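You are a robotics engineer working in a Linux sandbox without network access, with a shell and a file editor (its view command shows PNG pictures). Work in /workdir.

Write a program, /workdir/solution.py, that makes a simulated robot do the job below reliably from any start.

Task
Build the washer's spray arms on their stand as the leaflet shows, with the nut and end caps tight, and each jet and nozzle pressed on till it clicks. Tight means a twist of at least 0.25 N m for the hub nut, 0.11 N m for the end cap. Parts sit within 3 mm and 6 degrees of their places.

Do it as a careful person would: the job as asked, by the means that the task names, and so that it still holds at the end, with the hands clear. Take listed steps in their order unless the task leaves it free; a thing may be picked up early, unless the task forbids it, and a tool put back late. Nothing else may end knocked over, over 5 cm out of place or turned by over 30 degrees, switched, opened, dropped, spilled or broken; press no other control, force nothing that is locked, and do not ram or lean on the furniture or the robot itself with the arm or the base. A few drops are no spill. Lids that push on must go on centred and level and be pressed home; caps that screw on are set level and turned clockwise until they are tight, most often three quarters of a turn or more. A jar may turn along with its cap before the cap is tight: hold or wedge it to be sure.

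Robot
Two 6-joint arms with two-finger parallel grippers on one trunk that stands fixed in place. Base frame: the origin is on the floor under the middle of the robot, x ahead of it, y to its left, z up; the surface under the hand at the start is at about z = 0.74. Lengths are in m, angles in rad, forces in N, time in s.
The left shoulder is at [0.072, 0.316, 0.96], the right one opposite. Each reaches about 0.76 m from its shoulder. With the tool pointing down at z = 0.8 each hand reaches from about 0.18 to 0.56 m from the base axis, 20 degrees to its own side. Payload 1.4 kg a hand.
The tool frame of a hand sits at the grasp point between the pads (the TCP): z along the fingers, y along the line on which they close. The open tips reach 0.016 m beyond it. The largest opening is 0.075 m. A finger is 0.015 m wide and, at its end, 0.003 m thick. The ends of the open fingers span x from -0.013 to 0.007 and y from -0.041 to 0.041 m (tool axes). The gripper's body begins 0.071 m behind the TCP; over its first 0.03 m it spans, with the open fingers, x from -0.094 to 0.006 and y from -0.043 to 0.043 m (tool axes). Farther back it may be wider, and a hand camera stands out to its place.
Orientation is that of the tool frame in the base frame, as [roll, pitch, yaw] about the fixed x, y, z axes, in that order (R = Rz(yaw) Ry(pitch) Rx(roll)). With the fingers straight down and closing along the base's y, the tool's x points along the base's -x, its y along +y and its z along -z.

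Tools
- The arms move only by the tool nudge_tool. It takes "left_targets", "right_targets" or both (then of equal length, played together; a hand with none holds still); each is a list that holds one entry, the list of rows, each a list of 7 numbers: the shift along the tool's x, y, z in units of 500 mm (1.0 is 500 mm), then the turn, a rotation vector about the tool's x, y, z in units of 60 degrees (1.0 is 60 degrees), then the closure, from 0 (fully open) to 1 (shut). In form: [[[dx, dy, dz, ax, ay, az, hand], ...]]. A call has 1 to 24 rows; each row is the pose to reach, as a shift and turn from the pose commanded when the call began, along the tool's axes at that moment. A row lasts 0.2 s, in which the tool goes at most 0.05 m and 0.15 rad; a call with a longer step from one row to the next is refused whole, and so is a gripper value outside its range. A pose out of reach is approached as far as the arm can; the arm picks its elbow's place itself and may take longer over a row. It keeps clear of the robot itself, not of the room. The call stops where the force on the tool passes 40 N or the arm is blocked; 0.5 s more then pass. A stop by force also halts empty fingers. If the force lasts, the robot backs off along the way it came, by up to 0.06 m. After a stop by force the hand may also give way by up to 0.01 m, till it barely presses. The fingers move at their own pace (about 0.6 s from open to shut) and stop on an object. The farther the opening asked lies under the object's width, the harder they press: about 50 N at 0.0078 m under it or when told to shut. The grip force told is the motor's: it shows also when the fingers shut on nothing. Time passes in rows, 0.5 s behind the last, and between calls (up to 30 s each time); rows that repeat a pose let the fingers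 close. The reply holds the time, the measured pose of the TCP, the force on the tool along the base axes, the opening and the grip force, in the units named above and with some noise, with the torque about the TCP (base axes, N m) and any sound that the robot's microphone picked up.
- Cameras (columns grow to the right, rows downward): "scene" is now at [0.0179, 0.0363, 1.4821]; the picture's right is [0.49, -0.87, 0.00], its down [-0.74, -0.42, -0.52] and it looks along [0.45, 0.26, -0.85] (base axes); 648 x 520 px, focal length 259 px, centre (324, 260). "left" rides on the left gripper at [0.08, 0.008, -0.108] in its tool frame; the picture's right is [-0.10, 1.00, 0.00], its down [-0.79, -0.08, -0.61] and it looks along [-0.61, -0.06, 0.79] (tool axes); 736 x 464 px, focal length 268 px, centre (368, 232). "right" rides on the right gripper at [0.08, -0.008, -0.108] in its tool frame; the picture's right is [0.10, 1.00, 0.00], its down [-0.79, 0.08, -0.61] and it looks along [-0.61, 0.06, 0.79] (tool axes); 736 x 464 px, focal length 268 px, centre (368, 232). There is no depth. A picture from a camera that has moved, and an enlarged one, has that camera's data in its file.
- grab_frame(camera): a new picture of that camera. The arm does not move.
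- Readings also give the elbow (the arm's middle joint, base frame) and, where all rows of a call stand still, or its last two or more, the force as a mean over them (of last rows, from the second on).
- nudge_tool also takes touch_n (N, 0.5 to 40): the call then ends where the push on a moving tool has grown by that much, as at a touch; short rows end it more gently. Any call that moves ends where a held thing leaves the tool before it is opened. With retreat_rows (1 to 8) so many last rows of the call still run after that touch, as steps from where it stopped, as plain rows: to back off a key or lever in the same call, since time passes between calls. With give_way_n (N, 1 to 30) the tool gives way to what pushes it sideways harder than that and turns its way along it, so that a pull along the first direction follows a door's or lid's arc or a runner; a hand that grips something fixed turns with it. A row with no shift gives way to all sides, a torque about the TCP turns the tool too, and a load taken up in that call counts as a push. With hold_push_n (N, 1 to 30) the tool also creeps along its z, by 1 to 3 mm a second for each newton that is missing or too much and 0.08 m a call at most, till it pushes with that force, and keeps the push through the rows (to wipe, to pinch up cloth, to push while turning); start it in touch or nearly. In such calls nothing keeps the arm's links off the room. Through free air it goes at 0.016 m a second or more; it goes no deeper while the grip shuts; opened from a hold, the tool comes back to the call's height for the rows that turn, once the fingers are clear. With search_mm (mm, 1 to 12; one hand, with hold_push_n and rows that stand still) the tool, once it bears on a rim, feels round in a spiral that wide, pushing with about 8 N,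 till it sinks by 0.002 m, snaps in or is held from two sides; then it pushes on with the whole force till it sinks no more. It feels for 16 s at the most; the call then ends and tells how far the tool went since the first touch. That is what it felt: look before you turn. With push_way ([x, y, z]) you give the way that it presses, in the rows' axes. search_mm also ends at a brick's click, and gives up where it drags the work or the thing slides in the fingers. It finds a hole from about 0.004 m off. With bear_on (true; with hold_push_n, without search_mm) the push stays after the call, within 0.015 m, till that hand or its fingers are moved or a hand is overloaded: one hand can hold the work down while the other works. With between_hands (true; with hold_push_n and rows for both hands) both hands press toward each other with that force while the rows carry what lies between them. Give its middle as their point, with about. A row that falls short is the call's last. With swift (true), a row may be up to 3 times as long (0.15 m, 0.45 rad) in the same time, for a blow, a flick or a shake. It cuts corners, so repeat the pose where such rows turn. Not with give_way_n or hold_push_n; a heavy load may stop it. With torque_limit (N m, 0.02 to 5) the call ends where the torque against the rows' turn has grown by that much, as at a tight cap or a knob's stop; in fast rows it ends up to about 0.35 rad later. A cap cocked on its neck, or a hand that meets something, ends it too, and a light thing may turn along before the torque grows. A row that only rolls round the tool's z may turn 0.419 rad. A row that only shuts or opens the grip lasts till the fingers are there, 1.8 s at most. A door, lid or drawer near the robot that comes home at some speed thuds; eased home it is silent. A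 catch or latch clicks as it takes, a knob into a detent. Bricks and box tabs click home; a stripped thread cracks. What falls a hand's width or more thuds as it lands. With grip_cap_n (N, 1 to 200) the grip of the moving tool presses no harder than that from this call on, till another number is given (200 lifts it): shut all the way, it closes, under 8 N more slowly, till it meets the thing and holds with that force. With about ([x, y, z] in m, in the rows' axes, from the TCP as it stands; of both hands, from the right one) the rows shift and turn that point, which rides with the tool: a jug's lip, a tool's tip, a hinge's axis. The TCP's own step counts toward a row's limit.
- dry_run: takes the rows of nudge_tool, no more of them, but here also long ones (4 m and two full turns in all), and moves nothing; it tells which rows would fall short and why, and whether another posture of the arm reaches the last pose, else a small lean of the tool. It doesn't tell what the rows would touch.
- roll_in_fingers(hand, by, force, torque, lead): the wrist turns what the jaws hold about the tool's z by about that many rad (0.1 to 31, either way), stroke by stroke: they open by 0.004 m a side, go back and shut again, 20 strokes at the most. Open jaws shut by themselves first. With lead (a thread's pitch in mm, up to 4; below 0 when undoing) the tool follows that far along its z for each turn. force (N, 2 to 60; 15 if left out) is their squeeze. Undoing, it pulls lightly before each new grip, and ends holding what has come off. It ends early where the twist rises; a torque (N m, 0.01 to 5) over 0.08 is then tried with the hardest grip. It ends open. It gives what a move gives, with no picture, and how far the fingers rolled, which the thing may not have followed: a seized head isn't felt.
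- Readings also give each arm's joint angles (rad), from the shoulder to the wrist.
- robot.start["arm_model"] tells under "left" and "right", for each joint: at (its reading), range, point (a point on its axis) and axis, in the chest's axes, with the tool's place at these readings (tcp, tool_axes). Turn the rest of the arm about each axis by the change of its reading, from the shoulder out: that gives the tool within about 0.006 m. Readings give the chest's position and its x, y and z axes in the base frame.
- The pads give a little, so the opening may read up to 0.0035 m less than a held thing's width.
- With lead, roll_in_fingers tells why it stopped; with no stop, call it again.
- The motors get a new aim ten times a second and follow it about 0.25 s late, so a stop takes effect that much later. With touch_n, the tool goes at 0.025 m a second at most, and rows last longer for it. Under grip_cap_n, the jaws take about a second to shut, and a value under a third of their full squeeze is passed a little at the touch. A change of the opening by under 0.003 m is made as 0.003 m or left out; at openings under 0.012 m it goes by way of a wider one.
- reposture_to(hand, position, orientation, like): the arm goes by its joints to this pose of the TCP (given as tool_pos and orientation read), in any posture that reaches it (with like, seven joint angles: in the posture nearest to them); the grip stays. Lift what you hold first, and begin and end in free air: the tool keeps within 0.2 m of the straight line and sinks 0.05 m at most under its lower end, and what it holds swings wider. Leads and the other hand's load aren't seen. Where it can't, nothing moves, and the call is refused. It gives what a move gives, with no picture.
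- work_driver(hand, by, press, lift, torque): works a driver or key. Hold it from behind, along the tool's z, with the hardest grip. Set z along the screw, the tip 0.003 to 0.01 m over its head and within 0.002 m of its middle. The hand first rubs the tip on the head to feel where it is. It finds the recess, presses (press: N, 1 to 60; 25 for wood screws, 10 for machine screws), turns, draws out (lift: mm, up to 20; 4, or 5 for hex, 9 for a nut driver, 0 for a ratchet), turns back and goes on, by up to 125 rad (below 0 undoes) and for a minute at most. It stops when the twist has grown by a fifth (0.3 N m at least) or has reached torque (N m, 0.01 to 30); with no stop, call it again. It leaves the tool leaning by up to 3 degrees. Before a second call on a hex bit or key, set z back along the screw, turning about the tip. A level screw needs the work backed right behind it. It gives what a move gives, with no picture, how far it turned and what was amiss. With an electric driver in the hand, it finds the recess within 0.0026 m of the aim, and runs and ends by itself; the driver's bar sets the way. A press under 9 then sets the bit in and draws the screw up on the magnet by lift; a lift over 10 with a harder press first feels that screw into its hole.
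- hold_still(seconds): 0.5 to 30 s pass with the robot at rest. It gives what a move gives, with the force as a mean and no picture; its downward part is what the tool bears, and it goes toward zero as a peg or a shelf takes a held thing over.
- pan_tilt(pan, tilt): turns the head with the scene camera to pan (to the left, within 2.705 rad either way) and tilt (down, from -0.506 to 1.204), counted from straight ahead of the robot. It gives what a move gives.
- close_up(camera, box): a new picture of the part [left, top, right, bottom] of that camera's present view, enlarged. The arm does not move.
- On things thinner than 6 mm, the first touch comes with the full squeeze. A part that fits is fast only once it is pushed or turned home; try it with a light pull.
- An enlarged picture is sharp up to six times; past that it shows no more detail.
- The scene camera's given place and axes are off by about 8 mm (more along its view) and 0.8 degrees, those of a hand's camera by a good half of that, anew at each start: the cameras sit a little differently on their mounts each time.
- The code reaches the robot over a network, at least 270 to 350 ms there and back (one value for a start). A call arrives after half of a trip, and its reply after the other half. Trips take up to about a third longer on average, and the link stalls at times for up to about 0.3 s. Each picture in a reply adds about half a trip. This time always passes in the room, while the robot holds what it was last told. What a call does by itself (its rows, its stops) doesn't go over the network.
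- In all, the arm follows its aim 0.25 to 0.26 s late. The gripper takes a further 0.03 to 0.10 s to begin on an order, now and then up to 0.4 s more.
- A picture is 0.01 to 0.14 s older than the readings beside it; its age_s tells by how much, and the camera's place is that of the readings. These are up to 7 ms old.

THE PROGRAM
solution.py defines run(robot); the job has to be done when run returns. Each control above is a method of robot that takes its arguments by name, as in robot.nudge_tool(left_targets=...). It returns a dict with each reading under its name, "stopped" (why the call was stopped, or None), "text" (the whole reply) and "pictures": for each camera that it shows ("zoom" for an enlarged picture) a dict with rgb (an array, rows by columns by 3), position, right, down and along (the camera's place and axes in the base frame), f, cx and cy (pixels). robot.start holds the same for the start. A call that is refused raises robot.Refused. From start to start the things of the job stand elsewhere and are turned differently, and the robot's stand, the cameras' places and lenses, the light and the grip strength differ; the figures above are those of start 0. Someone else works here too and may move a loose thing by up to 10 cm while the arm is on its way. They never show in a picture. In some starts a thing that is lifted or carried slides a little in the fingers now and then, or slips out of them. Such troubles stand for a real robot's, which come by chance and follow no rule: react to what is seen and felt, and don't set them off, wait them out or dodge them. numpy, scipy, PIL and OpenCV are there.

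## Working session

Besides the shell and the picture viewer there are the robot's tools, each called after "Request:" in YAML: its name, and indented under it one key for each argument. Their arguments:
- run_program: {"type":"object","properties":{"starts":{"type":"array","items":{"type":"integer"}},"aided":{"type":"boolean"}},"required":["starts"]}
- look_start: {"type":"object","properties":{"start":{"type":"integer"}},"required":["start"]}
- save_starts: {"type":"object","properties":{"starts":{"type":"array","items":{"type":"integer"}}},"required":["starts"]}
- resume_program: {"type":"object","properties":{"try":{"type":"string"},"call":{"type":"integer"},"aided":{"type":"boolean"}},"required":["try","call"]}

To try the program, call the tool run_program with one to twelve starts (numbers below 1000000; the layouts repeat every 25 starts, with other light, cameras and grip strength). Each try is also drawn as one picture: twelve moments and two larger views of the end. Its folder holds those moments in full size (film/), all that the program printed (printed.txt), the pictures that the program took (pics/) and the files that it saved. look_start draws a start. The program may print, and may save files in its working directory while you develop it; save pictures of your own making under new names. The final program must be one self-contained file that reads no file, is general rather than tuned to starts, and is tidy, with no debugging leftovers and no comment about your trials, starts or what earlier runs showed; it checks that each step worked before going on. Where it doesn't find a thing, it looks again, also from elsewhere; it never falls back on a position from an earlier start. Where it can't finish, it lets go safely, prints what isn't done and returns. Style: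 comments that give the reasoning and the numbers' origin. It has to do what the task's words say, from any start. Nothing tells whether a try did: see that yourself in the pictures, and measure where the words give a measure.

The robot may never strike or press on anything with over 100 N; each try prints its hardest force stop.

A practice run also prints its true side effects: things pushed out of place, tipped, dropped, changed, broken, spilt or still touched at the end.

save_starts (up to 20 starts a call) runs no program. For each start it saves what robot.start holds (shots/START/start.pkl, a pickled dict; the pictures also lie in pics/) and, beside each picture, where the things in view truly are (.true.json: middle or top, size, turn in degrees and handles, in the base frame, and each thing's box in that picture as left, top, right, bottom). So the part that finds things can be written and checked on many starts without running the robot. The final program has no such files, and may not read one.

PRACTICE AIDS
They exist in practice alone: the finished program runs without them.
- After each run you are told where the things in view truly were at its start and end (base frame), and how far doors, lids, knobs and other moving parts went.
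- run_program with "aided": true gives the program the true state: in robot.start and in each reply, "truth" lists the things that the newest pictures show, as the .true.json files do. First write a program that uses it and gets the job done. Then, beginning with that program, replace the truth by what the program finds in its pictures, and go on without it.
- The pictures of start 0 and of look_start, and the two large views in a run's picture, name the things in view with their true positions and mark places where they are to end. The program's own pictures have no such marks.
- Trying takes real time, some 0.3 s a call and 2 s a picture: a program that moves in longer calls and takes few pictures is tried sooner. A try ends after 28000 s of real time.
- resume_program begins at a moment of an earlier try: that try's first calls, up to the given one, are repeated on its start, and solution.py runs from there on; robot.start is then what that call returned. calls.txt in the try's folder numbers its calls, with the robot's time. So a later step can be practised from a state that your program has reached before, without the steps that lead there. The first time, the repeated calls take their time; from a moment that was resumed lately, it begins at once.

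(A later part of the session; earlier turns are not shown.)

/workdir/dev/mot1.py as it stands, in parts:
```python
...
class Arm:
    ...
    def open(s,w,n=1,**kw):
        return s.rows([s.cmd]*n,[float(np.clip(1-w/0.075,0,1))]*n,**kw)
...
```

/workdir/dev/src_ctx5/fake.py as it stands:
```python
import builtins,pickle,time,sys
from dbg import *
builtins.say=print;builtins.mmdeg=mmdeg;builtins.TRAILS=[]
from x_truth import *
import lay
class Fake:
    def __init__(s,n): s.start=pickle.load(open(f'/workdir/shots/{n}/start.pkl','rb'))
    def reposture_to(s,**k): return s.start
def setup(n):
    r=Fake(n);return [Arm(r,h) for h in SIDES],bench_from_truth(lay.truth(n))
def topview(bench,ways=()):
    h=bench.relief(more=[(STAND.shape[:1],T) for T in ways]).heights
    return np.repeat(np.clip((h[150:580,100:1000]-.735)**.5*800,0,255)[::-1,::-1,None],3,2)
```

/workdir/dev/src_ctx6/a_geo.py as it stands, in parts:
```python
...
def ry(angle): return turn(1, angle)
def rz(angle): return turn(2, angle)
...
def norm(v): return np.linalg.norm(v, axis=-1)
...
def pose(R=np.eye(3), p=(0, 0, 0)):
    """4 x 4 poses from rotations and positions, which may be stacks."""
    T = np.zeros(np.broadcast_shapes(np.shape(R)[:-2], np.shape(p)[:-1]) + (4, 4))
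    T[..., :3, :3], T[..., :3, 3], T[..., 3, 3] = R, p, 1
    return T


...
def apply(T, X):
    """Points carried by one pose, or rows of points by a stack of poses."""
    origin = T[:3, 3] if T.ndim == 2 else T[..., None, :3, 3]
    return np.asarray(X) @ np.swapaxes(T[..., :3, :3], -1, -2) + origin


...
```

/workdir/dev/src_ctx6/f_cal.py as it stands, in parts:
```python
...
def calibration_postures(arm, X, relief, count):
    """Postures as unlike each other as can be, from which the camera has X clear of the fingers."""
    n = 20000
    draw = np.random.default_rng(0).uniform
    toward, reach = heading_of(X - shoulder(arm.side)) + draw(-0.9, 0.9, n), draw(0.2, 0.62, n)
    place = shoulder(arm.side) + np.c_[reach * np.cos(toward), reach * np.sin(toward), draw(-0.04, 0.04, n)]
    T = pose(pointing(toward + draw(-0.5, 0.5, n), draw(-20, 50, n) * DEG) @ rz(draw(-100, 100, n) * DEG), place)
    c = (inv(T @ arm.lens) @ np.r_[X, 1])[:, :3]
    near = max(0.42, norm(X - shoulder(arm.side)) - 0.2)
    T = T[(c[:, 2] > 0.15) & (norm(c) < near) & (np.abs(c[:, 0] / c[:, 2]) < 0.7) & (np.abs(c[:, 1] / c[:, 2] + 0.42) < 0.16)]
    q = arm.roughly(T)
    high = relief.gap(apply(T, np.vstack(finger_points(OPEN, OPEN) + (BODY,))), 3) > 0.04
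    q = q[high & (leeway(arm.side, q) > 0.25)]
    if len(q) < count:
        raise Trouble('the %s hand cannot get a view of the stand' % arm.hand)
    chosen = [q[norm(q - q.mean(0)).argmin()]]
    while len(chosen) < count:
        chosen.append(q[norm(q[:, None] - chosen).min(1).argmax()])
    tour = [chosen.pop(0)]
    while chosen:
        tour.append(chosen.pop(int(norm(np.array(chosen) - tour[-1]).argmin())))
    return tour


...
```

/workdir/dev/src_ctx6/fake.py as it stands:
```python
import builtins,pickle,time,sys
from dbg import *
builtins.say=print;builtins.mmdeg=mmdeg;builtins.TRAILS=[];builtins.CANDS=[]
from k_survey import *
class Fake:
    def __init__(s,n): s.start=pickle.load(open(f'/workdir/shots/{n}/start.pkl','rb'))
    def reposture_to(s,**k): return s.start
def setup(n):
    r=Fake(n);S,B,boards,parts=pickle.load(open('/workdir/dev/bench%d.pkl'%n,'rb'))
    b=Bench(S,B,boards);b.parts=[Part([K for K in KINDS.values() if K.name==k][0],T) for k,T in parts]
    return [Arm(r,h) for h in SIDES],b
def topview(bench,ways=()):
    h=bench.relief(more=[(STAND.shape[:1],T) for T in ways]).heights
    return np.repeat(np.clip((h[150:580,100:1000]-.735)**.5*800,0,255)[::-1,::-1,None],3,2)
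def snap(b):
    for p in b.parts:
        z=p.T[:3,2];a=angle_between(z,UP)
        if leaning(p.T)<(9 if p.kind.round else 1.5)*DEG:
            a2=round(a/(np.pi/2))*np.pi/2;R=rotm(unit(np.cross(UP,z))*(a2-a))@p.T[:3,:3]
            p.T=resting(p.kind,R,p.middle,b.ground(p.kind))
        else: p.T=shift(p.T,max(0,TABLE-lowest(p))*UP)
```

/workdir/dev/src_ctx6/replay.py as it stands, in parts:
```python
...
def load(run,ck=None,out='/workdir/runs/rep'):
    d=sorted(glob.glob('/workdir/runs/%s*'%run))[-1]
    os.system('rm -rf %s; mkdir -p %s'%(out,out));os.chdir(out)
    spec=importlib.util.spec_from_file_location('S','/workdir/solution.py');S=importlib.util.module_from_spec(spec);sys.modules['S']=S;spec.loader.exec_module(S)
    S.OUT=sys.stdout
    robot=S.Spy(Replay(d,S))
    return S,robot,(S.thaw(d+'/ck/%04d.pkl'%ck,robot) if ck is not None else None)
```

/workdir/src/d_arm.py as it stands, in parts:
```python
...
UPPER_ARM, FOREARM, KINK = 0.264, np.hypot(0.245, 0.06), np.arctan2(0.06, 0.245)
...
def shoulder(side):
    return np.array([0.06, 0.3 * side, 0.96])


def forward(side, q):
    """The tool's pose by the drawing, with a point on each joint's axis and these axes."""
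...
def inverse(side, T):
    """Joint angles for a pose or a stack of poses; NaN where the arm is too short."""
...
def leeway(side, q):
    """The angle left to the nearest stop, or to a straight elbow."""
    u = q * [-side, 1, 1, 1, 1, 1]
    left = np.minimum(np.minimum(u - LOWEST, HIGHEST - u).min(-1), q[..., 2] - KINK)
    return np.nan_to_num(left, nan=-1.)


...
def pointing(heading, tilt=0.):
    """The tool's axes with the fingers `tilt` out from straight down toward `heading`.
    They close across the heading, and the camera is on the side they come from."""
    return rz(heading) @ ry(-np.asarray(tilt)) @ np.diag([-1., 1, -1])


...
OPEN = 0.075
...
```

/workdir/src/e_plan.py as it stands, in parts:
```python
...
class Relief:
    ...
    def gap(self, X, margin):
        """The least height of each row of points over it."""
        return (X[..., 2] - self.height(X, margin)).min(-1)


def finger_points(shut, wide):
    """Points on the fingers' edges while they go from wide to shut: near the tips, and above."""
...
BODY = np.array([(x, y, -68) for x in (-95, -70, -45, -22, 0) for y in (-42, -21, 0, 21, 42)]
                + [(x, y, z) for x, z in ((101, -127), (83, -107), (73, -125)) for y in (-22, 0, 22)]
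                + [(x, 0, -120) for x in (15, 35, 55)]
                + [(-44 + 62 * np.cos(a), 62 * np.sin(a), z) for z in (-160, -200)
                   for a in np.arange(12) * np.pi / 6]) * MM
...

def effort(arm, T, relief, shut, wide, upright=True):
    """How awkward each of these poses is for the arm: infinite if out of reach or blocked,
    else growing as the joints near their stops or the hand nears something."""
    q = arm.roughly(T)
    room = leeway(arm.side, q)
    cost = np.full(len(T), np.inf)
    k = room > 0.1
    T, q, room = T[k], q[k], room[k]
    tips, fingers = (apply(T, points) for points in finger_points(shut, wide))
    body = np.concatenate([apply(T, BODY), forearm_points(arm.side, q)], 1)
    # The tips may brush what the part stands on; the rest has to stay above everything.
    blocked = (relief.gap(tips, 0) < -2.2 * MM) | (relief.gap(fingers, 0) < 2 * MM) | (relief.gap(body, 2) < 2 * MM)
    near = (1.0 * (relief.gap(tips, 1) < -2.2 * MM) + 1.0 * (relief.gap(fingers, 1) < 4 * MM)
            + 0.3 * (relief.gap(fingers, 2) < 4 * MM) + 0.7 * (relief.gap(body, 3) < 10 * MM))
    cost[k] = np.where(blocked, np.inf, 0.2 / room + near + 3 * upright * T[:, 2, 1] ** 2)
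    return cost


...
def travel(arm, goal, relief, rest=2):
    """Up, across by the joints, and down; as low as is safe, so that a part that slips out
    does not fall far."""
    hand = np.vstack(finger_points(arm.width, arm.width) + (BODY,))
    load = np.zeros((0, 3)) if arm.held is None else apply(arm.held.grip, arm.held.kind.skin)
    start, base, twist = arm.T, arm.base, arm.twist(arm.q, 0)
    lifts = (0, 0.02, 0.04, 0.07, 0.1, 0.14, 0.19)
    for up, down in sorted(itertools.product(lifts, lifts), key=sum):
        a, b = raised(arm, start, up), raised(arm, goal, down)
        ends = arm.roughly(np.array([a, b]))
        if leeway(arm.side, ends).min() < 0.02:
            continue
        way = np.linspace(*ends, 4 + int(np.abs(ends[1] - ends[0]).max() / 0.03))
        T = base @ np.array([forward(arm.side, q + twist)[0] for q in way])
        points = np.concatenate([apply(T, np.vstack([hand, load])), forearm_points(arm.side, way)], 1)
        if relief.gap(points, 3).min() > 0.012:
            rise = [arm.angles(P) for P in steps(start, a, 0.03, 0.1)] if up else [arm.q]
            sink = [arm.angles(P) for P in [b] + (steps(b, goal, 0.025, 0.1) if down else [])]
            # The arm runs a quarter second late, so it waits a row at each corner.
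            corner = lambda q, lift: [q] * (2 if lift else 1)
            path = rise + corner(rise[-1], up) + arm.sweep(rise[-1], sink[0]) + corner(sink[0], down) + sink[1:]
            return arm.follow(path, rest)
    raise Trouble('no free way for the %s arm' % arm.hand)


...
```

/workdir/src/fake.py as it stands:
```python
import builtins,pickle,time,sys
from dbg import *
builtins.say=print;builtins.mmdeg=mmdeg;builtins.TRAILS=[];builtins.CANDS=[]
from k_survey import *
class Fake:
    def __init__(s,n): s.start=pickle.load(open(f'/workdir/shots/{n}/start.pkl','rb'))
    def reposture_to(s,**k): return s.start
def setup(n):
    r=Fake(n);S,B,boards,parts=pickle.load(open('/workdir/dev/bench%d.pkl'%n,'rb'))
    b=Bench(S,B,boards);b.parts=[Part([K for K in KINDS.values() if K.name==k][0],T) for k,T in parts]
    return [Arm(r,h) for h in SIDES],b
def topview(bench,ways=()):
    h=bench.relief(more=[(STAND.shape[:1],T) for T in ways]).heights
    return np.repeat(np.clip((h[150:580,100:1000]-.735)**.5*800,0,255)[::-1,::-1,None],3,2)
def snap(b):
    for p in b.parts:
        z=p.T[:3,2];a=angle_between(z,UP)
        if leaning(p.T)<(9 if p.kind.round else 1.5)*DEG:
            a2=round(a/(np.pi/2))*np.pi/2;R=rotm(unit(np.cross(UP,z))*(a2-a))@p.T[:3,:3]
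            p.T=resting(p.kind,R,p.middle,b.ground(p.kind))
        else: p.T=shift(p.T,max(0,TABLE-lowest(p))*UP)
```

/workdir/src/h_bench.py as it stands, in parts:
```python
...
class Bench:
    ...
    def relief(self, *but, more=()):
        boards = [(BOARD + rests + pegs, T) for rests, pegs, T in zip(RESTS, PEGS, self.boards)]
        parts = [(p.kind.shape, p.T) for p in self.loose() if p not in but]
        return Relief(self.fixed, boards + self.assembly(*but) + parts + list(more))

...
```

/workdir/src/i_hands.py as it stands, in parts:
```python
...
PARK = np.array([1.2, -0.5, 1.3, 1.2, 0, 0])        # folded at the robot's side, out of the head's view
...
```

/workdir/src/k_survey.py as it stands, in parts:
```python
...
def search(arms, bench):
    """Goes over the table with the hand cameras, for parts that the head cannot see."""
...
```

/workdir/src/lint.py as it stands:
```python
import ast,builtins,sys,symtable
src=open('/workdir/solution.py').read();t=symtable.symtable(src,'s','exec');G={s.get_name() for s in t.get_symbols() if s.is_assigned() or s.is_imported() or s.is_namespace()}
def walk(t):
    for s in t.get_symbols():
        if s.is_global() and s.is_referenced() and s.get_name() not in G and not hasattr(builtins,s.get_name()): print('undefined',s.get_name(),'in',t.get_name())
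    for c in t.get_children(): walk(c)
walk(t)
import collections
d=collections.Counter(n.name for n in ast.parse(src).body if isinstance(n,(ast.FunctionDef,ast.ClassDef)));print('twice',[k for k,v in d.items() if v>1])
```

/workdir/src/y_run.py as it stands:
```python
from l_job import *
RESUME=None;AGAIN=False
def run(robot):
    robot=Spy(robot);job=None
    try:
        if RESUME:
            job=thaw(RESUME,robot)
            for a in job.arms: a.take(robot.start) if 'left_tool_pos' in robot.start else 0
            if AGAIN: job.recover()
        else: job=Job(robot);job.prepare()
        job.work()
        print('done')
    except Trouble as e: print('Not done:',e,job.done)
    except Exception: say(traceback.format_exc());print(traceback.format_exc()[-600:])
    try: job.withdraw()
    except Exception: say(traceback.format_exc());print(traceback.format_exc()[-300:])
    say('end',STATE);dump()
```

```bash
cd /workdir/src; cat k_survey.py; cat t27.py
```

```text
from j_mount import *
# ---------------------------------------------------------------- finding things in plan views

STARK = 10      # grey levels a pixel; the boards and the plate stand out far more than shadows do


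def blur(image, sigma):
    return cv2.GaussianBlur(image, (0, 0), sigma)


def peaks(score, plan, z, apart, count):
    """The places of the highest local maxima of a score over a plan, and their scores."""
    v, u = np.nonzero((score >= cv2.dilate(score, np.ones((2 * int(apart) + 1,) * 2))) & (score > 0))
    k = np.argsort(-score[v, u])[:count]
    return list(zip(plan.on_level(np.c_[u[k], v[k]], z), score[v, u][k]))


def mosaic(views, X, half, grain):
    """One plan from pictures that were taken from one place, each laid over those before it."""
    plan = views[0].patch(X, half, grain, -UP)
    for view in views[1:]:
        tile = view.patch(X, half, grain, -UP)
        k = tile.valid > 0
        if k.any():
            # The exposure differs from picture to picture.
            plan.image[k] = tile.image[k] * np.median((plan.image[k][::50] + 1) / (tile.image[k][::50] + 1), 0)
    return plan


def find_stand(view):
    """The stand is the blue patch within reach that has the plate's outline."""
    grain = 4 * MM
    plan = view.patch(np.array([0.3, 0, TABLE]), 0.55, grain, -UP)
    blue = np.log(plan.image + 20) @ np.float32(BLUE) * plan.valid
    search, tries = Search(plan, BLUE, STARK), []
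    for X, score in peaks(blur(blue, 0.035 / grain) - blur(blue, 0.09 / grain), plan, TABLE + 0.014, 0.08 / grain, 3):
        for yaw in np.arange(0, 180, 4) * DEG:
            rating, T = search.best(STAND.shape[:1], pose(rz(yaw), [*X[:2], TABLE]), 0.05)
            tries.append((rating * score ** 2, rating, T))
    _, rating, T = max(tries, key=lambda t: t[0], default=(0, 0, None))
    say('   rating', rating)  #DBG
    if rating < 0.25:
        raise Trouble('the stand is not in sight')
    return T


def find_boards(view, stand):
    """The frame of the two boards, which lie 0.61 m apart with the stand between them."""
    search = Search(view.patch(stand[:3, 3], 0.65, 4 * MM, -UP), DARK, STARK)
    both = [block(0, y, 175, 110, 8) for y in (305, -305)]
    rating, T = max((search.best(both, pose(rz(heading_of(stand[:3, 3]) + yaw), stand[:3, 3]), 0.16, 200)
                     for yaw in np.arange(-70, 71, 2) * DEG), key=lambda t: t[0])
    say('   rating', rating)  #DBG
    if rating < 0.25:
        raise Trouble('the boards are not in sight')
    return T


def fit_flat(plan, shape, T, tint, spread):
    """The pose of a thing that lies flat near T and its weight matrix, or None. A camera that is not yet
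    levelled sees it off in height and lean as well, by `spread` times 15 mm and 1 degree."""
    search, away = Search(plan.patch(T[:3, 3], 0.27, 3 * MM, -UP), tint, STARK), unit(T[:3, 3] - plan.eye)
    T = max((search.best(shape[:1], moved(T, np.r_[away * d * spread, UP * yaw]), 0.045, 200)
             for yaw in np.arange(-8, 9, 2) * DEG for d in np.arange(-5, 6) * 0.012), key=lambda t: t[0])[1]
    prior = stiffness(np.eye(3), [0.02, 0.02, 0.015 * spread], [spread * DEG, spread * DEG, 0.1])
    rough = refine([plan], shape[:1], T, T, prior, np.array([10, 8, 6, 4, 3]) * MM, tint)[0]
    T, share, H = refine([plan], shape, rough, T, prior, np.array([3, 2, 2]) * MM, None if shape[1:] else tint, 500)
    say('   flat', round(share, 2), mmdeg(diff(T, level(T)))[2:5], mmdeg(np.sqrt(np.diag(np.linalg.inv(H)))))  #DBG
    return (T, H) if share > 0.65 else None


def levelling(camera, fits):
    """The camera's error, as the least motion of it that lays these things flat on the table."""
    x = np.zeros(6)
    for _ in range(4):
        H, pull = stiffness(camera[:3, :3], [0.006, 0.006, 0.015], DEG), np.zeros(6)
        for T, weight in fits:
            J = np.eye(6)[2:5] + np.outer([1, 0, 0], np.r_[0, 0, 0, np.cross((T - camera)[:3, 3], UP)])
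            W = np.linalg.inv(np.linalg.inv(weight)[2:5, 2:5] + np.diag([1.5 * MM, 0.3 * DEG, 0.3 * DEG]) ** 2)
            miss = diff(level(T), T)[2:5]
            W /= 1 + (miss - J @ x) @ W @ (miss - J @ x) / 4 * x.any()
            H, pull = H + J.T @ W @ J, pull + J.T @ W @ miss
        x = np.linalg.solve(H, pull)
    return moved(camera, x) @ inv(camera)


def covered(view, things, margin):
    """The pixels that these things take up, widened by so many pixels."""
    mask = np.zeros_like(view.valid)
    for shape, T in things:
        for piece in shape:
            X = apply(inv(view.T) @ T, piece.points)
            uv = X[:, :2] / np.maximum(X[:, 2:], 0.05) * view.f + view.centre
            cv2.fillConvexPoly(mask, cv2.convexHull(np.rint(uv).astype(np.int32)), 1)
    return cv2.dilate(mask, np.ones((2 * int(margin) + 1,) * 2)) > 0


def standing_out(plan, grain, slabs):
    """How the colours differ from the ground's, which is the median of the 70 mm around once
    the slabs on the table have been evened out."""
    colours = np.log(plan.image + 20)
    for slab in slabs:
        inside = covered(plan, [slab], 0) & (plan.valid > 0)
        outside = covered(plan, [slab], 0.03 / grain) & (plan.valid > 0) & ~inside
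        if inside.any() and outside.any():
            colours[inside] += np.median(colours[outside], 0) - np.median(colours[inside], 0)
    return colours - cv2.medianBlur(np.uint8(colours * 36 + 0.5), 2 * int(0.035 / grain) + 1) / np.float32(36)


def find_arm(plan, bench, kind):
    """The best place for a spray arm in the plan: its rating and pose."""
    tries = []
    for X in apply(bench.frame, [[-0.05, y, 0.012] for y in (-0.3, 0, 0.3)]):
        search = Search(plan.patch(X, 0.42, 2.5 * MM, -UP), None, 2.5)
        tries += [search.best(kind.shape, pose(rz(yaw), X), 0.24, 200) for yaw in np.arange(0, 180, 2.5) * DEG]
    places = []
    for _, T in sorted(tries, key=lambda t: -t[0]):
        if len(places) < 3 and all(norm((T - P)[:3, 3]) > 0.03 for P in places):
            places.append(T)
    return max((locate(plan, kind, middle(kind, T), bench.ground(kind), 0.02, attitudes(kind, T[:3, :3])) for T in places),
               key=lambda fit: fit[0])


def find_parts(plan, bench, lenience=0.):
    """Adds to the bench as many of the missing parts as the plan shows. The most distinct kinds
    go first, and what is found is left out of the later searches."""
    wanted, grain = bench.missing(), 2 * MM
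    standing = bench.assembly(bench.stand) + [(STAND.shape[1:], bench.stand.T)]
    plan = plan.behind(bench.fixtures + standing + [(part.kind.shape, part.T) for part in bench.loose()])
    coarse = plan.patch(plan.on_level(plan.size // 2, TABLE + 0.015), plan.size[0] / 2 * MM, grain, -UP)
    colours = standing_out(coarse, grain, [(BOARD, T) for T in bench.boards] + [(STAND.shape[:1], bench.stand.T)])
    pixels = np.moveaxis(np.indices(coarse.size), 0, -1).swapaxes(0, 1)
    colours[(coarse.valid == 0) | ~bench.on_table(coarse.on_level(pixels, TABLE), 0.02)] = 0
    for kind, hue in ((WASH_ARM, None), (RINSE_ARM, None), (JET, BLUE), (NOZZLE, RED), (SPACER, GREEN),
                      (WASHER, None), (RING, None), (CAP, DARK), (NUT, None)):
        count, fits = wanted.count(kind), []
        if count and not kind.round:
            fits = [find_arm(plan, bench, kind)]
        elif count:
            colours[covered(coarse, plan.hiders, 2)] = 0
            score = blur(norm(colours) if hue is None else colours @ np.float32(hue), 0.55 * kind.radius / grain)
            ground = bench.ground(kind)
            for X, strength in peaks(score, coarse, TABLE + 0.015, kind.radius / grain, count + (6 if hue is None else 2)):
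                rating, T = locate(plan, kind, X, ground, 0.5 * kind.radius + 0.006, attitudes(kind, None))
                fits.append((rating - 0.15 + min(strength, 0.5 if hue is None else 0.35) / 2, T))
                say('      cand', kind.name, round(rating, 2), round(strength, 2), X)  #DBG
        letdowns = lambda T: sum(k is kind and norm(X - middle(kind, T)) < 0.015 for k, X in bench.letdowns)
        for rating, T in sorted(((r - 0.12 * letdowns(T), T) for r, T in fits), key=lambda fit: -fit[0]):
            part = Part(kind, squared(kind, T, bench.ground(kind)))
            apart = all(norm(part.middle - other.middle) > 0.8 * min(kind.radius, other.kind.radius) for other in bench.loose())
            if count and apart and rating > kind.convincing + kind.lookalike - lenience:
                count -= 1
                bench.parts.append(part)
                plan.hiders.append((kind.shape, T))
                say('   found', kind.name, round(rating, 2), part.middle, round(angle_between(T[:3, 2], UP) / DEG))  #DBG


# ---------------------------------------------------------------- looking over the table

def silhouette(arm):
    """Hulls round the arm's links, wide enough for an arm that is not yet calibrated."""
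    T, joints, _ = forward(arm.side, arm.q + arm.errors[arm.OFFSET])
    ball = np.vstack([circle(np.sqrt(1 - z * z), z, n=8) for z in (-0.9, 0, 0.9)]) / MM
    chain = [(joints[1], 0.1), (joints[2], 0.075), (joints[3], 0.075), (T[:3, 3], 0.075)]
    return [Solid(np.vstack([a + r * ball, b + s * ball])) for (a, r), (b, s) in zip(chain, chain[1:])], arm.base


class Head:
    """The scene camera, with what is known of the error in its mount."""

    def __init__(self, robot, arms):
        self.robot, self.arms, self.error, self.whole = robot, arms, np.eye(4), None

    def view(self, X=None):
        """The whole picture, or enlarged round the points X; the arms are left out."""
        box = None
        if X is not None:
            uv = View.of(self.whole, camera_pose(self.whole) @ self.error).project(X)
            size = np.ptp(uv, axis=0) * [np.shape(self.whole['rgb'])[0] / np.shape(self.whole['rgb'])[1], 1]
            box = zoom_box(self.whole, (uv.min(0) + uv.max(0)) / 2, size.max())
        picture = snapshot(self.robot, 'scene', box)
        if X is None:
            self.whole = picture
        view = View.of(picture, camera_pose(picture) @ self.error)
        view.valid[covered(view, [silhouette(arm) for arm in self.arms], 0)] = 0
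        return view

    def tiles(self, frame):
        """The table in six close-ups, which are twice as sharp as the whole picture."""
        return [self.view(apply(frame, oblong(180, 240, 0) + [x, y, 0])) for x in (-0.205, 0.095) for y in (-0.42, 0, 0.42)]


def first_look(head):
    """Finds the stand and the boards, levels the camera by them, and finds the parts."""
    for pan in (None, 0., 0.8, -0.8):
        if pan is not None:
            head.robot.pan_tilt(pan=pan, tilt=1.)
        whole = head.view()
        try:
            stand = find_stand(whole)
            frame = find_boards(whole, stand)
            break
        except Trouble as trouble:
            print(trouble)
    else:
        raise Trouble('found the stand and the boards nowhere')
    views = [whole] + head.tiles(frame)
    plan = mosaic(views, frame[:3, 3], 0.7, MM)
    fits = [fit_flat(plan, STAND.shape, stand, BLUE, 1) or (stand, None)]
    fits += [fit_flat(plan, BOARD, T, DARK, 1) or (T, None) for T in (frame @ pose(p=[0, y, 0]) for y in BOARD_Y)]
    correction = levelling(whole.T, [fit for fit in fits if fit[1] is not None])
    head.error = head.error @ inv(whole.T) @ correction @ whole.T
    for view in views:
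        view.T = correction @ view.T
    stand, *boards = (level(correction @ T) for T, _ in fits)
    bench = Bench(stand, level(correction @ frame), boards)
    plan = mosaic(views, bench.frame[:3, 3] + 0.015 * UP, 0.7, MM)
    find_parts(plan, bench)
    show_bench(plan, bench)  #DBG
    return bench


def see_stand_from_afar(head, bench, views):
    """Finds the stand anew, wherever it may have been pushed. Gives how far that is."""
    before = bench.stand.T
    plan = mosaic(views, before[:3, 3], 0.4, MM)
    for look in (lambda: before, lambda: find_stand(views[0])):
        bench.stand.T = look()
        # The plate looks the same both ways round, but what is on it may not.
        bench.stand.T = bench.stand.T @ pose(rz(np.pi * (bench.stand.T[:3, 0] @ before[:3, 0] < 0)))
        fit = fit_flat(plan.behind(bench.assembly(bench.stand)), STAND.shape, bench.stand.T, BLUE, 0.15)
        bench.stand.T = level(fit[0]) if fit else before
        if fit:
            return norm((bench.stand.T - before)[:3, 3])
    return 0.


def survey(head, bench, lenience):
    """Finds all that lies loose anew."""
    for arm in head.arms:
        park(arm, bench)
    views = [head.view()] + head.tiles(bench.frame)
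    see_stand_from_afar(head, bench, views)
    bench.parts = [part for part in bench.parts if part.seat or part.perched]
    plan = mosaic(views, bench.frame[:3, 3] + 0.015 * UP, 0.7, MM)
    find_parts(plan, bench, lenience)
    show_bench(plan, bench)  #DBG


def search(arms, bench):
    """Goes over the table with the hand cameras, for parts that the head cannot see."""
    grid = [(0, 0.305), (0, -0.305), (-0.2, 0), (-0.25, 0.28), (-0.05, 0.54), (0.2, 0.42),
            (-0.25, -0.28), (-0.05, -0.54), (0.2, -0.42), (0.05, 0), (-0.28, 0.54), (-0.28, -0.54)]
    for X in apply(bench.frame, np.c_[grid, np.full(len(grid), 0.015)]):
        if not bench.missing():
            return
        arm = min(arms, key=lambda arm: norm(X - shoulder(arm.side)))
        for place in viewpoints(arm, X, bench.relief(), 0.3)[:1]:
            go(arm, place, bench)
            view = arm.look()
            view.valid[covered(view, view.hiders, 4)] = 0
            plan = view.behind([]).patch(X, 0.25, MM, -UP)
            for i, T in enumerate(bench.boards):
                fit = norm(T[:3, 3] - X) < 0.1 and fit_flat(plan, BOARD, T, DARK, 0.2)
                bench.boards[i] = level(fit[0]) if fit else T
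            find_parts(plan, bench)
            show_bench(plan, bench)  #DBG
from fake import *
import re,collections
res=pickle.load(open(sorted(glob.glob('/workdir/runs/*_start6/res.pkl'))[-1],'rb'))
print([t for P,t in res if 'meet' in t][0][:400])
H=np.vstack(finger_points(OPEN,OPEN)+(BODY,))
def feats(T):
    X=apply(T,H);d=X-shoulder(1)
    box=norm(np.maximum(np.c_[X[:,0]-.165,np.abs(X[:,1])-.47,X[:,2]-.885],0)).min()
    col=norm(np.c_[d[:,:2],np.maximum(d[:,2]-.0,0)]).min()
    q=inverse(1,T);_,P,_=forward(1,q);u=unit(P[2]-P[1]);s=np.clip((X-P[1])@u,0,.264)
    return box,col,norm(X-P[1]-s[:,None]*u).min(),q[2]
bad=[];good=[]
for P,t in res:
    m=re.search(r'row (\d+):',t);k=int(m.group(1))-1 if m else len(P)
    good+=[feats(p) for p in P[:k]]
    if m and k>0: bad.append(feats(P[k])+(P[k][2,3],))
good=np.array(good);bad=np.array(bad)
print('first bad: box, column, upper, elbow, z');print(bad[np.argsort(-bad[:,0])][:48].round(3).tolist())
print('good min',good.min(0))
T=pose(Rotation.from_euler('xyz',pickle.load(open('/workdir/runs/026_start6/log.pkl','rb'))[22][3]['left_orientation']).as_matrix(),[0.2709, 0.2988, 0.9273]);print(feats(T))
```

```bash
cd /workdir/src; python - <<'E'
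import re
s=open('e_plan.py').read()
s=s.replace('''def effort(arm, T, relief, shut, wide, upright=True):''','''def cramped(side, q, X):
    """Whether points of the hand come within 0.085 m of the axis of the arm's own pedestal or
    upper arm. The robot refuses to move from about 0.065 m on."""
    X = (X - shoulder(side)) @ rz(q[..., 0])
    pedestal = norm(np.maximum(np.abs(X[..., :2]), 0)) ** 2 + np.maximum(X[..., 2], 0) ** 2
    X = (X - [0.02, 0, 0]) @ ry(q[..., 1])
    upper_arm = norm(X[..., :2]) ** 2 + (X[..., 2] - np.clip(X[..., 2], 0, UPPER_ARM)) ** 2
    return np.minimum(pedestal, upper_arm).min(-1) < 0.085 ** 2


def effort(arm, T, relief, shut, wide, upright=True):''').replace("norm(np.maximum(np.abs(X[..., :2]), 0)) ** 2","norm(X[..., :2]) ** 2")
s=s.replace('''    near = (1.0 * (relief.gap(tips, 1)''','''    blocked |= cramped(arm.side, q, body[:, :len(BODY)])
    near = (1.0 * (relief.gap(tips, 1)''')
s=s.replace('''        if relief.gap(points, 3).min() > 0.012:''','''        if relief.gap(points, 3).min() > 0.012 and not cramped(arm.side, way, apply(T, BODY))[2:-2].any():''')
open('e_plan.py','w').write(s)
s=open('f_cal.py').read()
s=s.replace("q = q[high & (leeway(arm.side, q) > 0.25)]","q = q[high & (leeway(arm.side, q) > 0.25) & ~cramped(arm.side, np.nan_to_num(q), apply(T, BODY))]")
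open('f_cal.py','w').write(s)
E
cat > t28.py <<'E'
from fake import *
import re
res=pickle.load(open(sorted(glob.glob('/workdir/runs/*_start6/res.pkl'))[-1],'rb'))
n=0;m2=0
for P,t in res:
    m=re.search(r'row (\d+):',t)
    if m and 'meet' in t:
        k=int(m.group(1))-1;T=P[k];X=apply(T,np.vstack(finger_points(OPEN,OPEN)+(BODY,)))
        box=norm(np.maximum(np.c_[X[:,0]-.165,np.abs(X[:,1])-.47,X[:,2]-.885],0)).min()
        c=cramped(1,inverse(1,T),apply(T,BODY));n+=1
        if not c and box>0.012: m2+=1;print(box,T[:3,3])
print(n,m2)
T=forward(1,PARK)[0];print(cramped(1,PARK,apply(T,BODY)))
T=pose(Rotation.from_euler('xyz',pickle.load(open('/workdir/runs/026_start6/log.pkl','rb'))[22][3]['left_orientation']).as_matrix(),[0.2709, 0.2988, 0.9273]);print(cramped(1,inverse(1,T),apply(T,BODY)))
for r in (.16,.18,.2,.22,.25):
  for z in (.76,.85,.95):
    T=pose(pointing(0),[.06+r,.3,z]);print(r,z,cramped(1,inverse(1,T),apply(T,BODY)),leeway(1,inverse(1,T)).round(2))
E
python t28.py; ./mk.sh y_run.py; python lint.py; cat fake.py o.sh m.py
```

```text
73 0
False
True
0.16 0.76 True 0.42
0.16 0.85 True 0.58
0.16 0.95 True 0.3
0.18 0.76 True 0.5
0.18 0.85 True 0.65
0.18 0.95 True 0.32
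0.2 0.76 False 0.58
0.2 0.85 True 0.72
0.2 0.95 False 0.33
0.22 0.76 False 0.67
0.22 0.85 False 0.76
0.22 0.95 False 0.34
0.25 0.76 False 0.8
0.25 0.85 False 0.74
0.25 0.95 False 0.34
twice []
import builtins,pickle,time,sys
from dbg import *
builtins.say=print;builtins.mmdeg=mmdeg;builtins.TRAILS=[];builtins.CANDS=[]
from k_survey import *
class Fake:
    def __init__(s,n): s.start=pickle.load(open(f'/workdir/shots/{n}/start.pkl','rb'))
    def reposture_to(s,**k): return s.start
def setup(n):
    r=Fake(n);S,B,boards,parts=pickle.load(open('/workdir/dev/bench%d.pkl'%n,'rb'))
    b=Bench(S,B,boards);b.parts=[Part([K for K in KINDS.values() if K.name==k][0],T) for k,T in parts]
    return [Arm(r,h) for h in SIDES],b
def topview(bench,ways=()):
    h=bench.relief(more=[(STAND.shape[:1],T) for T in ways]).heights
    return np.repeat(np.clip((h[150:580,100:1000]-.735)**.5*800,0,255)[::-1,::-1,None],3,2)
def snap(b):
    for p in b.parts:
        z=p.T[:3,2];a=angle_between(z,UP)
        if leaning(p.T)<(9 if p.kind.round else 1.5)*DEG:
            a2=round(a/(np.pi/2))*np.pi/2;R=rotm(unit(np.cross(UP,z))*(a2-a))@p.T[:3,:3]
            p.T=resting(p.kind,R,p.middle,b.ground(p.kind))
        else: p.T=shift(p.T,max(0,TABLE-lowest(p))*UP)
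#!/bin/bash
cd /workdir/runs; d=$(ls -d ${1:-[0-9]}* | tail -1); echo $d; cat $d/out.txt | sed 's/  */ /g' | grep -v "${2:-locate}"
import sys,glob,os
from dbg import mont
# m.py run pattern[,pattern] cols scale
d=sys.argv[1];d='rep' if d=='rep' else d;d=sorted(glob.glob('/workdir/runs/%s*'%d))[-1] if d!='last' else sorted(glob.glob('/workdir/runs/[0-9]*'))[-1]
fs=sorted(set(sum([glob.glob(d+'/dbg/*'+p+'*') for p in sys.argv[2].split(',')],[])))
if len(sys.argv)>5: fs=eval('fs[%s]'%sys.argv[5])
print([os.path.basename(f) for f in fs]);mont(fs,cols=int(sys.argv[3]),scale=float(sys.argv[4]))
```

Request:
run_program:
  starts: [1,3,6,13]
  aided: true

```text
start 1: the program ran to its end; ended at 1885 s after 951 calls; force stops 0; side effects: none; picture: runs/029_start1/film.png
truly, at the start (base frame, m): arm stand middle [0.458, 0.048, 0.802], turned 108.0 degrees; bearing ring middle [0.542, 0.449, 0.752], turned -14.0 degrees; wash arm middle [0.545, 0.29, 0.772], turned 0.0 degrees; arm spacer middle [0.718, -0.311, 0.757], turned 24.0 degrees; rinse arm middle [0.545, -0.17, 0.768], turned 0.0 degrees; thrust washer middle [0.505, -0.3, 0.76], turned -90.0 degrees; hub nut middle [0.38, -0.277, 0.758], turned 39.0 degrees; end cap middle [0.41, 0.42, 0.757], turned -90.0 degrees; end cap middle [0.46, 0.4, 0.757], turned -141.0 degrees; wash jet middle [0.333, 0.431, 0.749], turned 56.0 degrees; wash jet middle [0.47, 0.355, 0.757], turned -90.0 degrees; wash jet middle [0.674, 0.444, 0.757], turned -60.0 degrees; rinse nozzle middle [0.458, -0.324, 0.757], turned -103.0 degrees; rinse nozzle middle [0.507, -0.097, 0.749], turned 66.0 degrees; rinse nozzle middle [0.51, -0.238, 0.757], turned -84.0 degrees; rinse nozzle middle [0.673, -0.251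, 0.757], turned -102.0 degrees
truly, at the end (base frame, m): arm stand middle [0.359, 0.063, 0.802], turned 103.0 degrees; bearing ring middle [0.359, 0.064, 0.784], turned 176.0 degrees; wash arm middle [0.359, 0.064, 0.804], turned -77.0 degrees; arm spacer middle [0.358, 0.064, 0.818], turned 141.0 degrees; rinse arm middle [0.359, 0.064, 0.838], turned 11.0 degrees; thrust washer middle [0.36, 0.063, 0.843], turned -49.0 degrees; hub nut middle [0.359, 0.063, 0.855], turned 38.0 degrees; end cap middle [0.325, 0.212, 0.818], turned -34.0 degrees; end cap middle [0.393, -0.084, 0.818], turned 179.0 degrees; wash jet middle [0.348, 0.114, 0.818], turned -122.0 degrees; wash jet middle [0.381, -0.032, 0.818], turned -149.0 degrees; wash jet middle [0.371, 0.013, 0.818], turned -66.0 degrees; wash jet middle [0.337, 0.159, 0.818], turned -106.0 degrees; rinse nozzle middle [0.298, 0.051, 0.851], turned 19.0 degrees; rinse nozzle middle [0.474, 0.087, 0.851], turned -27.0 degrees; rinse nozzle middle [0.42, 0.076, 0.851], turned -36.0 degrees
Setback: the jet is not where it was
done

start 3: the program ran to its end; ended at 1733 s after 886 calls; force stops 0; side effects: none; picture: runs/029_start3/film.png
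truly, at the start (base frame, m): arm stand middle [0.506, 0.055, 0.802], turned -74.0 degrees; bearing ring middle [0.698, 0.495, 0.752], turned -92.0 degrees; wash arm middle [0.545, 0.34, 0.772], turned 0.0 degrees; arm spacer middle [0.573, -0.267, 0.757], turned -108.0 degrees; rinse arm middle [0.545, -0.12, 0.768], turned 0.0 degrees; thrust washer middle [0.505, -0.25, 0.76], turned -90.0 degrees; hub nut middle [0.336, -0.264, 0.75], turned -134.0 degrees; end cap middle [0.273, 0.416, 0.75], turned 69.0 degrees; end cap middle [0.437, 0.481, 0.757], turned -172.0 degrees; wash jet middle [0.473, 0.27, 0.749], turned -156.0 degrees; wash jet middle [0.47, 0.405, 0.757], turned -90.0 degrees; wash jet middle [0.547, 0.388, 0.757], turned 76.0 degrees; wash jet middle [0.639, 0.408, 0.757], turned 92.0 degrees; rinse nozzle middle [0.261, -0.077, 0.749], turned -123.0 degrees; rinse nozzle middle [0.47, -0.18, 0.757], turned -90.0 degrees; rinse nozzle middle [0.5, -0.169, 0.757], turned 4.0 degrees
truly, at the end (base frame, m): arm stand middle [0.367, 0.111, 0.802], turned -95.0 degrees; bearing ring middle [0.366, 0.112, 0.784], turned 161.0 degrees; wash arm middle [0.367, 0.111, 0.804], turned -95.0 degrees; arm spacer middle [0.368, 0.11, 0.818], turned -35.0 degrees; rinse arm middle [0.367, 0.111, 0.838], turned -7.0 degrees; thrust washer middle [0.367, 0.111, 0.843], turned -31.0 degrees; hub nut middle [0.367, 0.111, 0.855], turned -108.0 degrees; end cap middle [0.353, -0.04, 0.818], turned -43.0 degrees; end cap middle [0.382, 0.263, 0.818], turned 175.0 degrees; wash jet middle [0.358, 0.014, 0.818], turned -109.0 degrees; wash jet middle [0.363, 0.06, 0.818], turned -167.0 degrees; wash jet middle [0.372, 0.163, 0.818], turned -158.0 degrees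; wash jet middle [0.377, 0.209, 0.818], turned 127.0 degrees; rinse nozzle middle [0.429, 0.104, 0.851], turned -58.0 degrees; rinse nozzle middle [0.306, 0.119, 0.851], turned -8.0 degrees; rinse nozzle middle [0.484, 0.097, 0.851], turned 63.0 degrees
Setback: the end cap is stuck before it is home
Setback: the end cap has been moved
done

start 6: the program ran to its end; ended at 232 s after 103 calls; force stops 0; side effects: none; picture: runs/029_start6/film.png
truly, at the start (base frame, m): arm stand middle [0.388, 0.434, 0.802], turned 140.0 degrees; bearing ring middle [0.18, 0.854, 0.752], turned -86.0 degrees; wash arm middle [0.216, 0.626, 0.772], turned 45.0 degrees; arm spacer middle [0.671, 0.159, 0.756], turned -132.0 degrees; rinse arm middle [0.541, 0.301, 0.768], turned 45.0 degrees; thrust washer middle [0.605, 0.18, 0.76], turned -45.0 degrees; hub nut middle [0.392, 0.137, 0.75], turned -94.0 degrees; end cap middle [0.024, 0.645, 0.757], turned 91.0 degrees; end cap middle [0.074, 0.668, 0.757], turned -45.0 degrees; wash jet middle [0.02, 0.541, 0.751], turned 55.0 degrees; wash jet middle [0.117, 0.619, 0.757], turned -45.0 degrees; wash jet middle [0.193, 0.691, 0.757], turned 76.0 degrees; wash jet middle [0.105, 0.749, 0.757], turned 33.0 degrees; rinse nozzle middle [0.426, 0.175, 0.757], turned 148.0 degrees; rinse nozzle middle [0.53, 0.205, 0.757], turned -45.0 degrees; rinse nozzle middle [0.561, 0.239, 0.757], turned 64.0 degrees
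truly, at the end (base frame, m): arm stand middle [0.388, 0.434, 0.802], turned 140.0 degrees; bearing ring middle [0.18, 0.854, 0.752], turned -86.0 degrees; wash arm middle [0.216, 0.626, 0.772], turned 45.0 degrees; arm spacer middle [0.671, 0.159, 0.756], turned -132.0 degrees; rinse arm middle [0.541, 0.301, 0.768], turned 45.0 degrees; thrust washer middle [0.605, 0.18, 0.76], turned -45.0 degrees; hub nut middle [0.392, 0.137, 0.75], turned -94.0 degrees; end cap middle [0.024, 0.645, 0.757], turned 91.0 degrees; end cap middle [0.074, 0.668, 0.757], turned -45.0 degrees; wash jet middle [0.02, 0.541, 0.751], turned 55.0 degrees; wash jet middle [0.117, 0.619, 0.757], turned -45.0 degrees; wash jet middle [0.193, 0.691, 0.757], turned 76.0 degrees; wash jet middle [0.105, 0.749, 0.757], turned 33.0 degrees; rinse nozzle middle [0.426, 0.175, 0.757], turned 148.0 degrees; rinse nozzle middle [0.53, 0.205, 0.757], turned -45.0 degrees; rinse nozzle middle [0.561, 0.239, 0.757], turned 64.0 degrees
Setback: the right arm was stopped on its way
Setback: the right arm was stopped on its way
Setback: the right arm was stopped on its way
Not done: too many setbacks 0

start 13: the program ran to its end; ended at 1783 s after 922 calls; force stops 0; side effects: none; picture: runs/029_start13/film.png
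truly, at the start (base frame, m): arm stand middle [0.51, -0.185, 0.802], turned 125.0 degrees; bearing ring middle [0.546, 0.227, 0.752], turned 123.0 degrees; wash arm middle [0.545, 0.04, 0.772], turned 0.0 degrees; arm spacer middle [0.709, -0.524, 0.757], turned -9.0 degrees; rinse arm middle [0.545, -0.42, 0.768], turned 0.0 degrees; thrust washer middle [0.505, -0.55, 0.76], turned -90.0 degrees; hub nut middle [0.326, -0.535, 0.75], turned -149.0 degrees; end cap middle [0.41, 0.17, 0.757], turned -90.0 degrees; end cap middle [0.475, 0.17, 0.757], turned -90.0 degrees; wash jet middle [0.42, -0.034, 0.749], turned 54.0 degrees; wash jet middle [0.47, 0.105, 0.757], turned -90.0 degrees; wash jet middle [0.53, 0.105, 0.757], turned -90.0 degrees; wash jet middle [0.732, 0.144, 0.752], turned 152.0 degrees; rinse nozzle middle [0.496, -0.486, 0.757], turned -30.0 degrees; rinse nozzle middle [0.571, -0.508, 0.757], turned -20.0 degrees; rinse nozzle middle [0.697, -0.642, 0.749], turned 169.0 degrees
truly, at the end (base frame, m): arm stand middle [0.368, -0.204, 0.802], turned 133.0 degrees; bearing ring middle [0.368, -0.204, 0.784], turned 138.0 degrees; wash arm middle [0.368, -0.204, 0.804], turned 131.0 degrees; arm spacer middle [0.367, -0.205, 0.818], turned -35.0 degrees; rinse arm middle [0.368, -0.204, 0.838], turned 41.0 degrees; hub nut middle [0.368, -0.204, 0.855], turned 171.0 degrees; end cap middle [0.467, -0.318, 0.818], turned 132.0 degrees; end cap middle [0.268, -0.089, 0.818], turned 159.0 degrees; wash jet middle [0.42, -0.034, 0.749], turned 54.0 degrees; wash jet middle [0.47, 0.104, 0.757], turned -90.0 degrees; wash jet middle [0.53, 0.105, 0.757], turned -90.0 degrees; wash jet middle [0.732, 0.144, 0.752], turned 152.0 degrees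; rinse nozzle middle [0.496, -0.486, 0.757], turned -30.0 degrees; rinse nozzle middle [0.579, -0.51, 0.757], turned -19.0 degrees; rinse nozzle middle [0.697, -0.642, 0.749], turned 169.0 degrees
Setback: out of reach
Setback: the right arm was stopped on its way
Setback: out of reach
Setback: the fingers missed the end cap
Setback: the end cap is stuck before it is home
Setback: the end cap is stuck before it is home
Setback: the end cap is stuck before it is home
Setback: the end cap is stuck before it is home
Setback: the end cap is stuck before it is home
Setback: the end cap is stuck before it is home
Setback: the end cap is stuck before it is home
Setback: the end cap is stuck before it is home
Not done: too many setbacks 7
```

View /workdir/runs/029_start1/film.png

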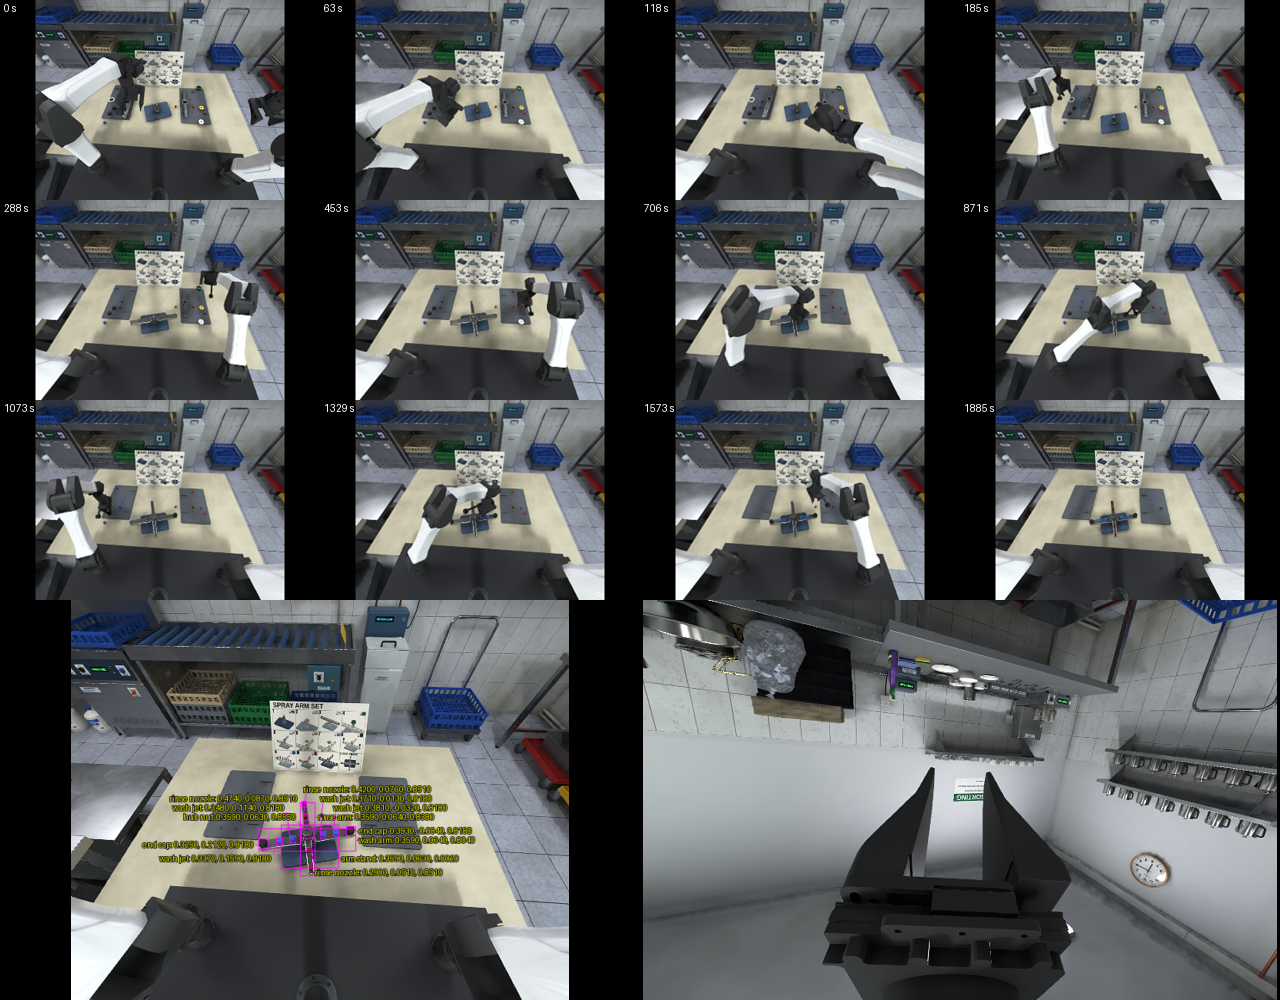

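```bash
cd /workdir/runs; for s in 1 3 6 13; do echo == $s; grep -n "SETBACK\|REFUSED\|NOT ON\|stopped\|checkpoint" 029_start$s/out.txt | grep -v "torque" | cut -c1-330; done
```

```text
== 1
132:=== checkpoint calibrated call 62 t 143
145:=== checkpoint placed call 81 t 179
170:=== checkpoint bearing ring call 109 t 226
198:=== checkpoint wash arm call 138 t 272
243:=== checkpoint spacer call 194 t 378
277:=== checkpoint rinse arm call 231 t 439
314:=== checkpoint thrust washer call 265 t 492
394:=== checkpoint hub nut call 402 t 821
461:=== checkpoint end cap call 502 t 1045
514:=== checkpoint end cap call 590 t 1240
544:=== checkpoint jet call 621 t 1291
575:=== checkpoint jet call 653 t 1345
636:=== checkpoint jet call 726 t 1479
641:SETBACK the jet is not where it was [('fill', 2263), ('fetch', 2208), ('inspect', 1469)]
642:=== checkpoint setback call 728 t 1485
700:=== checkpoint jet call 774 t 1559
760:=== checkpoint nozzle call 850 t 1710
792:=== checkpoint nozzle call 886 t 1772
822:=== checkpoint nozzle call 917 t 1823
852:=== checkpoint nozzle call 948 t 1877
== 3
132:=== checkpoint calibrated call 63 t 145
147:=== checkpoint placed call 84 t 184
172:=== checkpoint bearing ring call 112 t 229
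200:=== checkpoint wash arm call 142 t 277
233:=== checkpoint spacer call 177 t 336
267:=== checkpoint rinse arm call 209 t 386
300:=== checkpoint thrust washer call 241 t 435
370:=== checkpoint hub nut call 368 t 754
431:SETBACK the end cap is stuck before it is home [('fill', 2268), ('tighten', 1878)]
432:=== checkpoint setback call 466 t 978
488:=== checkpoint end cap call 498 t 1029
496:SETBACK the end cap has been moved [('fill', 2263), ('fetch', 2215), ('pick', 1510), ('approach', 1500)]
497:=== checkpoint setback call 506 t 1048
588:=== checkpoint end cap call 598 t 1241
616:=== checkpoint jet call 627 t 1290
645:=== checkpoint jet call 657 t 1340
673:=== checkpoint jet call 687 t 1391
701:=== checkpoint jet call 716 t 1439
727:   NOT ON 0
744:=== checkpoint nozzle call 765 t 1520
767:   NOT ON 0
784:=== checkpoint nozzle call 813 t 1602
815:=== checkpoint nozzle call 848 t 1665
848:=== checkpoint nozzle call 883 t 1724
== 6
117:SETBACK the right arm was stopped on its way [('calibrate', 2192), ('calibrate', 1059), ('travel', 931), ('follow', 671)]
118:=== checkpoint setback call 48 t 110
224:SETBACK the right arm was stopped on its way [('calibrate', 2192), ('calibrate', 1059), ('travel', 931), ('follow', 671)]
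225:=== checkpoint setback call 78 t 175
327:SETBACK the right arm was stopped on its way [('calibrate', 2192), ('calibrate', 1059), ('travel', 931), ('follow', 671)]
328:=== checkpoint setback call 100 t 223
== 13
132:=== checkpoint calibrated call 62 t 138
151:=== checkpoint placed call 86 t 181
183:=== checkpoint bearing ring call 122 t 241
200:SETBACK out of reach [('fill', 2264), ('mount', 1788), ('line_up', 1749), ('line', 698), ('angles', 611)]
201:=== checkpoint setback call 138 t 267
304:   [169 nudge_tool 338s] {} ['stopped in row 6 (right hand): the held thing left the tool; the commanded pose is now the measured one']
305:SETBACK the right arm was stopped on its way [('fill', 2263), ('fetch', 2215), ('pick', 1524), ('line', 698), ('follow', 671)]
306:=== checkpoint setback call 170 t 339
426:=== checkpoint wash arm call 221 t 431
433:SETBACK out of reach [('fill', 2263), ('fetch', 2212), ('snatch', 1589), ('pick', 1511), ('line', 698), ('angles', 611)]
434:=== checkpoint setback call 226 t 442
574:=== checkpoint spacer call 296 t 559
606:=== checkpoint rinse arm call 327 t 606
640:=== checkpoint thrust washer call 360 t 656
709:=== checkpoint hub nut call 483 t 957
732:SETBACK the fingers missed the end cap [('fill', 2263), ('fetch', 2215), ('pick', 1522)]
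733:=== checkpoint setback call 509 t 1014
828:SETBACK the end cap is stuck before it is home [('fill', 2268), ('tighten', 1878)]
829:=== checkpoint setback call 607 t 1236
887:=== checkpoint end cap call 640 t 1285
936:SETBACK the end cap is stuck before it is home [('fill', 2268), ('tighten', 1878)]
937:=== checkpoint setback call 729 t 1487
984:SETBACK the end cap is stuck before it is home [('fill', 2268), ('tighten', 1878)]
985:=== checkpoint setback call 759 t 1532
1032:SETBACK the end cap is stuck before it is home [('fill', 2268), ('tighten', 1878)]
1033:=== checkpoint setback call 789 t 1578
1084:SETBACK the end cap is stuck before it is home [('fill', 2268), ('tighten', 1878)]
1085:=== checkpoint setback call 823 t 1628
1134:SETBACK the end cap is stuck before it is home [('fill', 2268), ('tighten', 1878)]
1135:=== checkpoint setback call 855 t 1676
1184:SETBACK the end cap is stuck before it is home [('fill', 2268), ('tighten', 1878)]
1185:=== checkpoint setback call 887 t 1724
1234:SETBACK the end cap is stuck before it is home [('fill', 2268), ('tighten', 1878)]
1235:=== checkpoint setback call 919 t 1773
```

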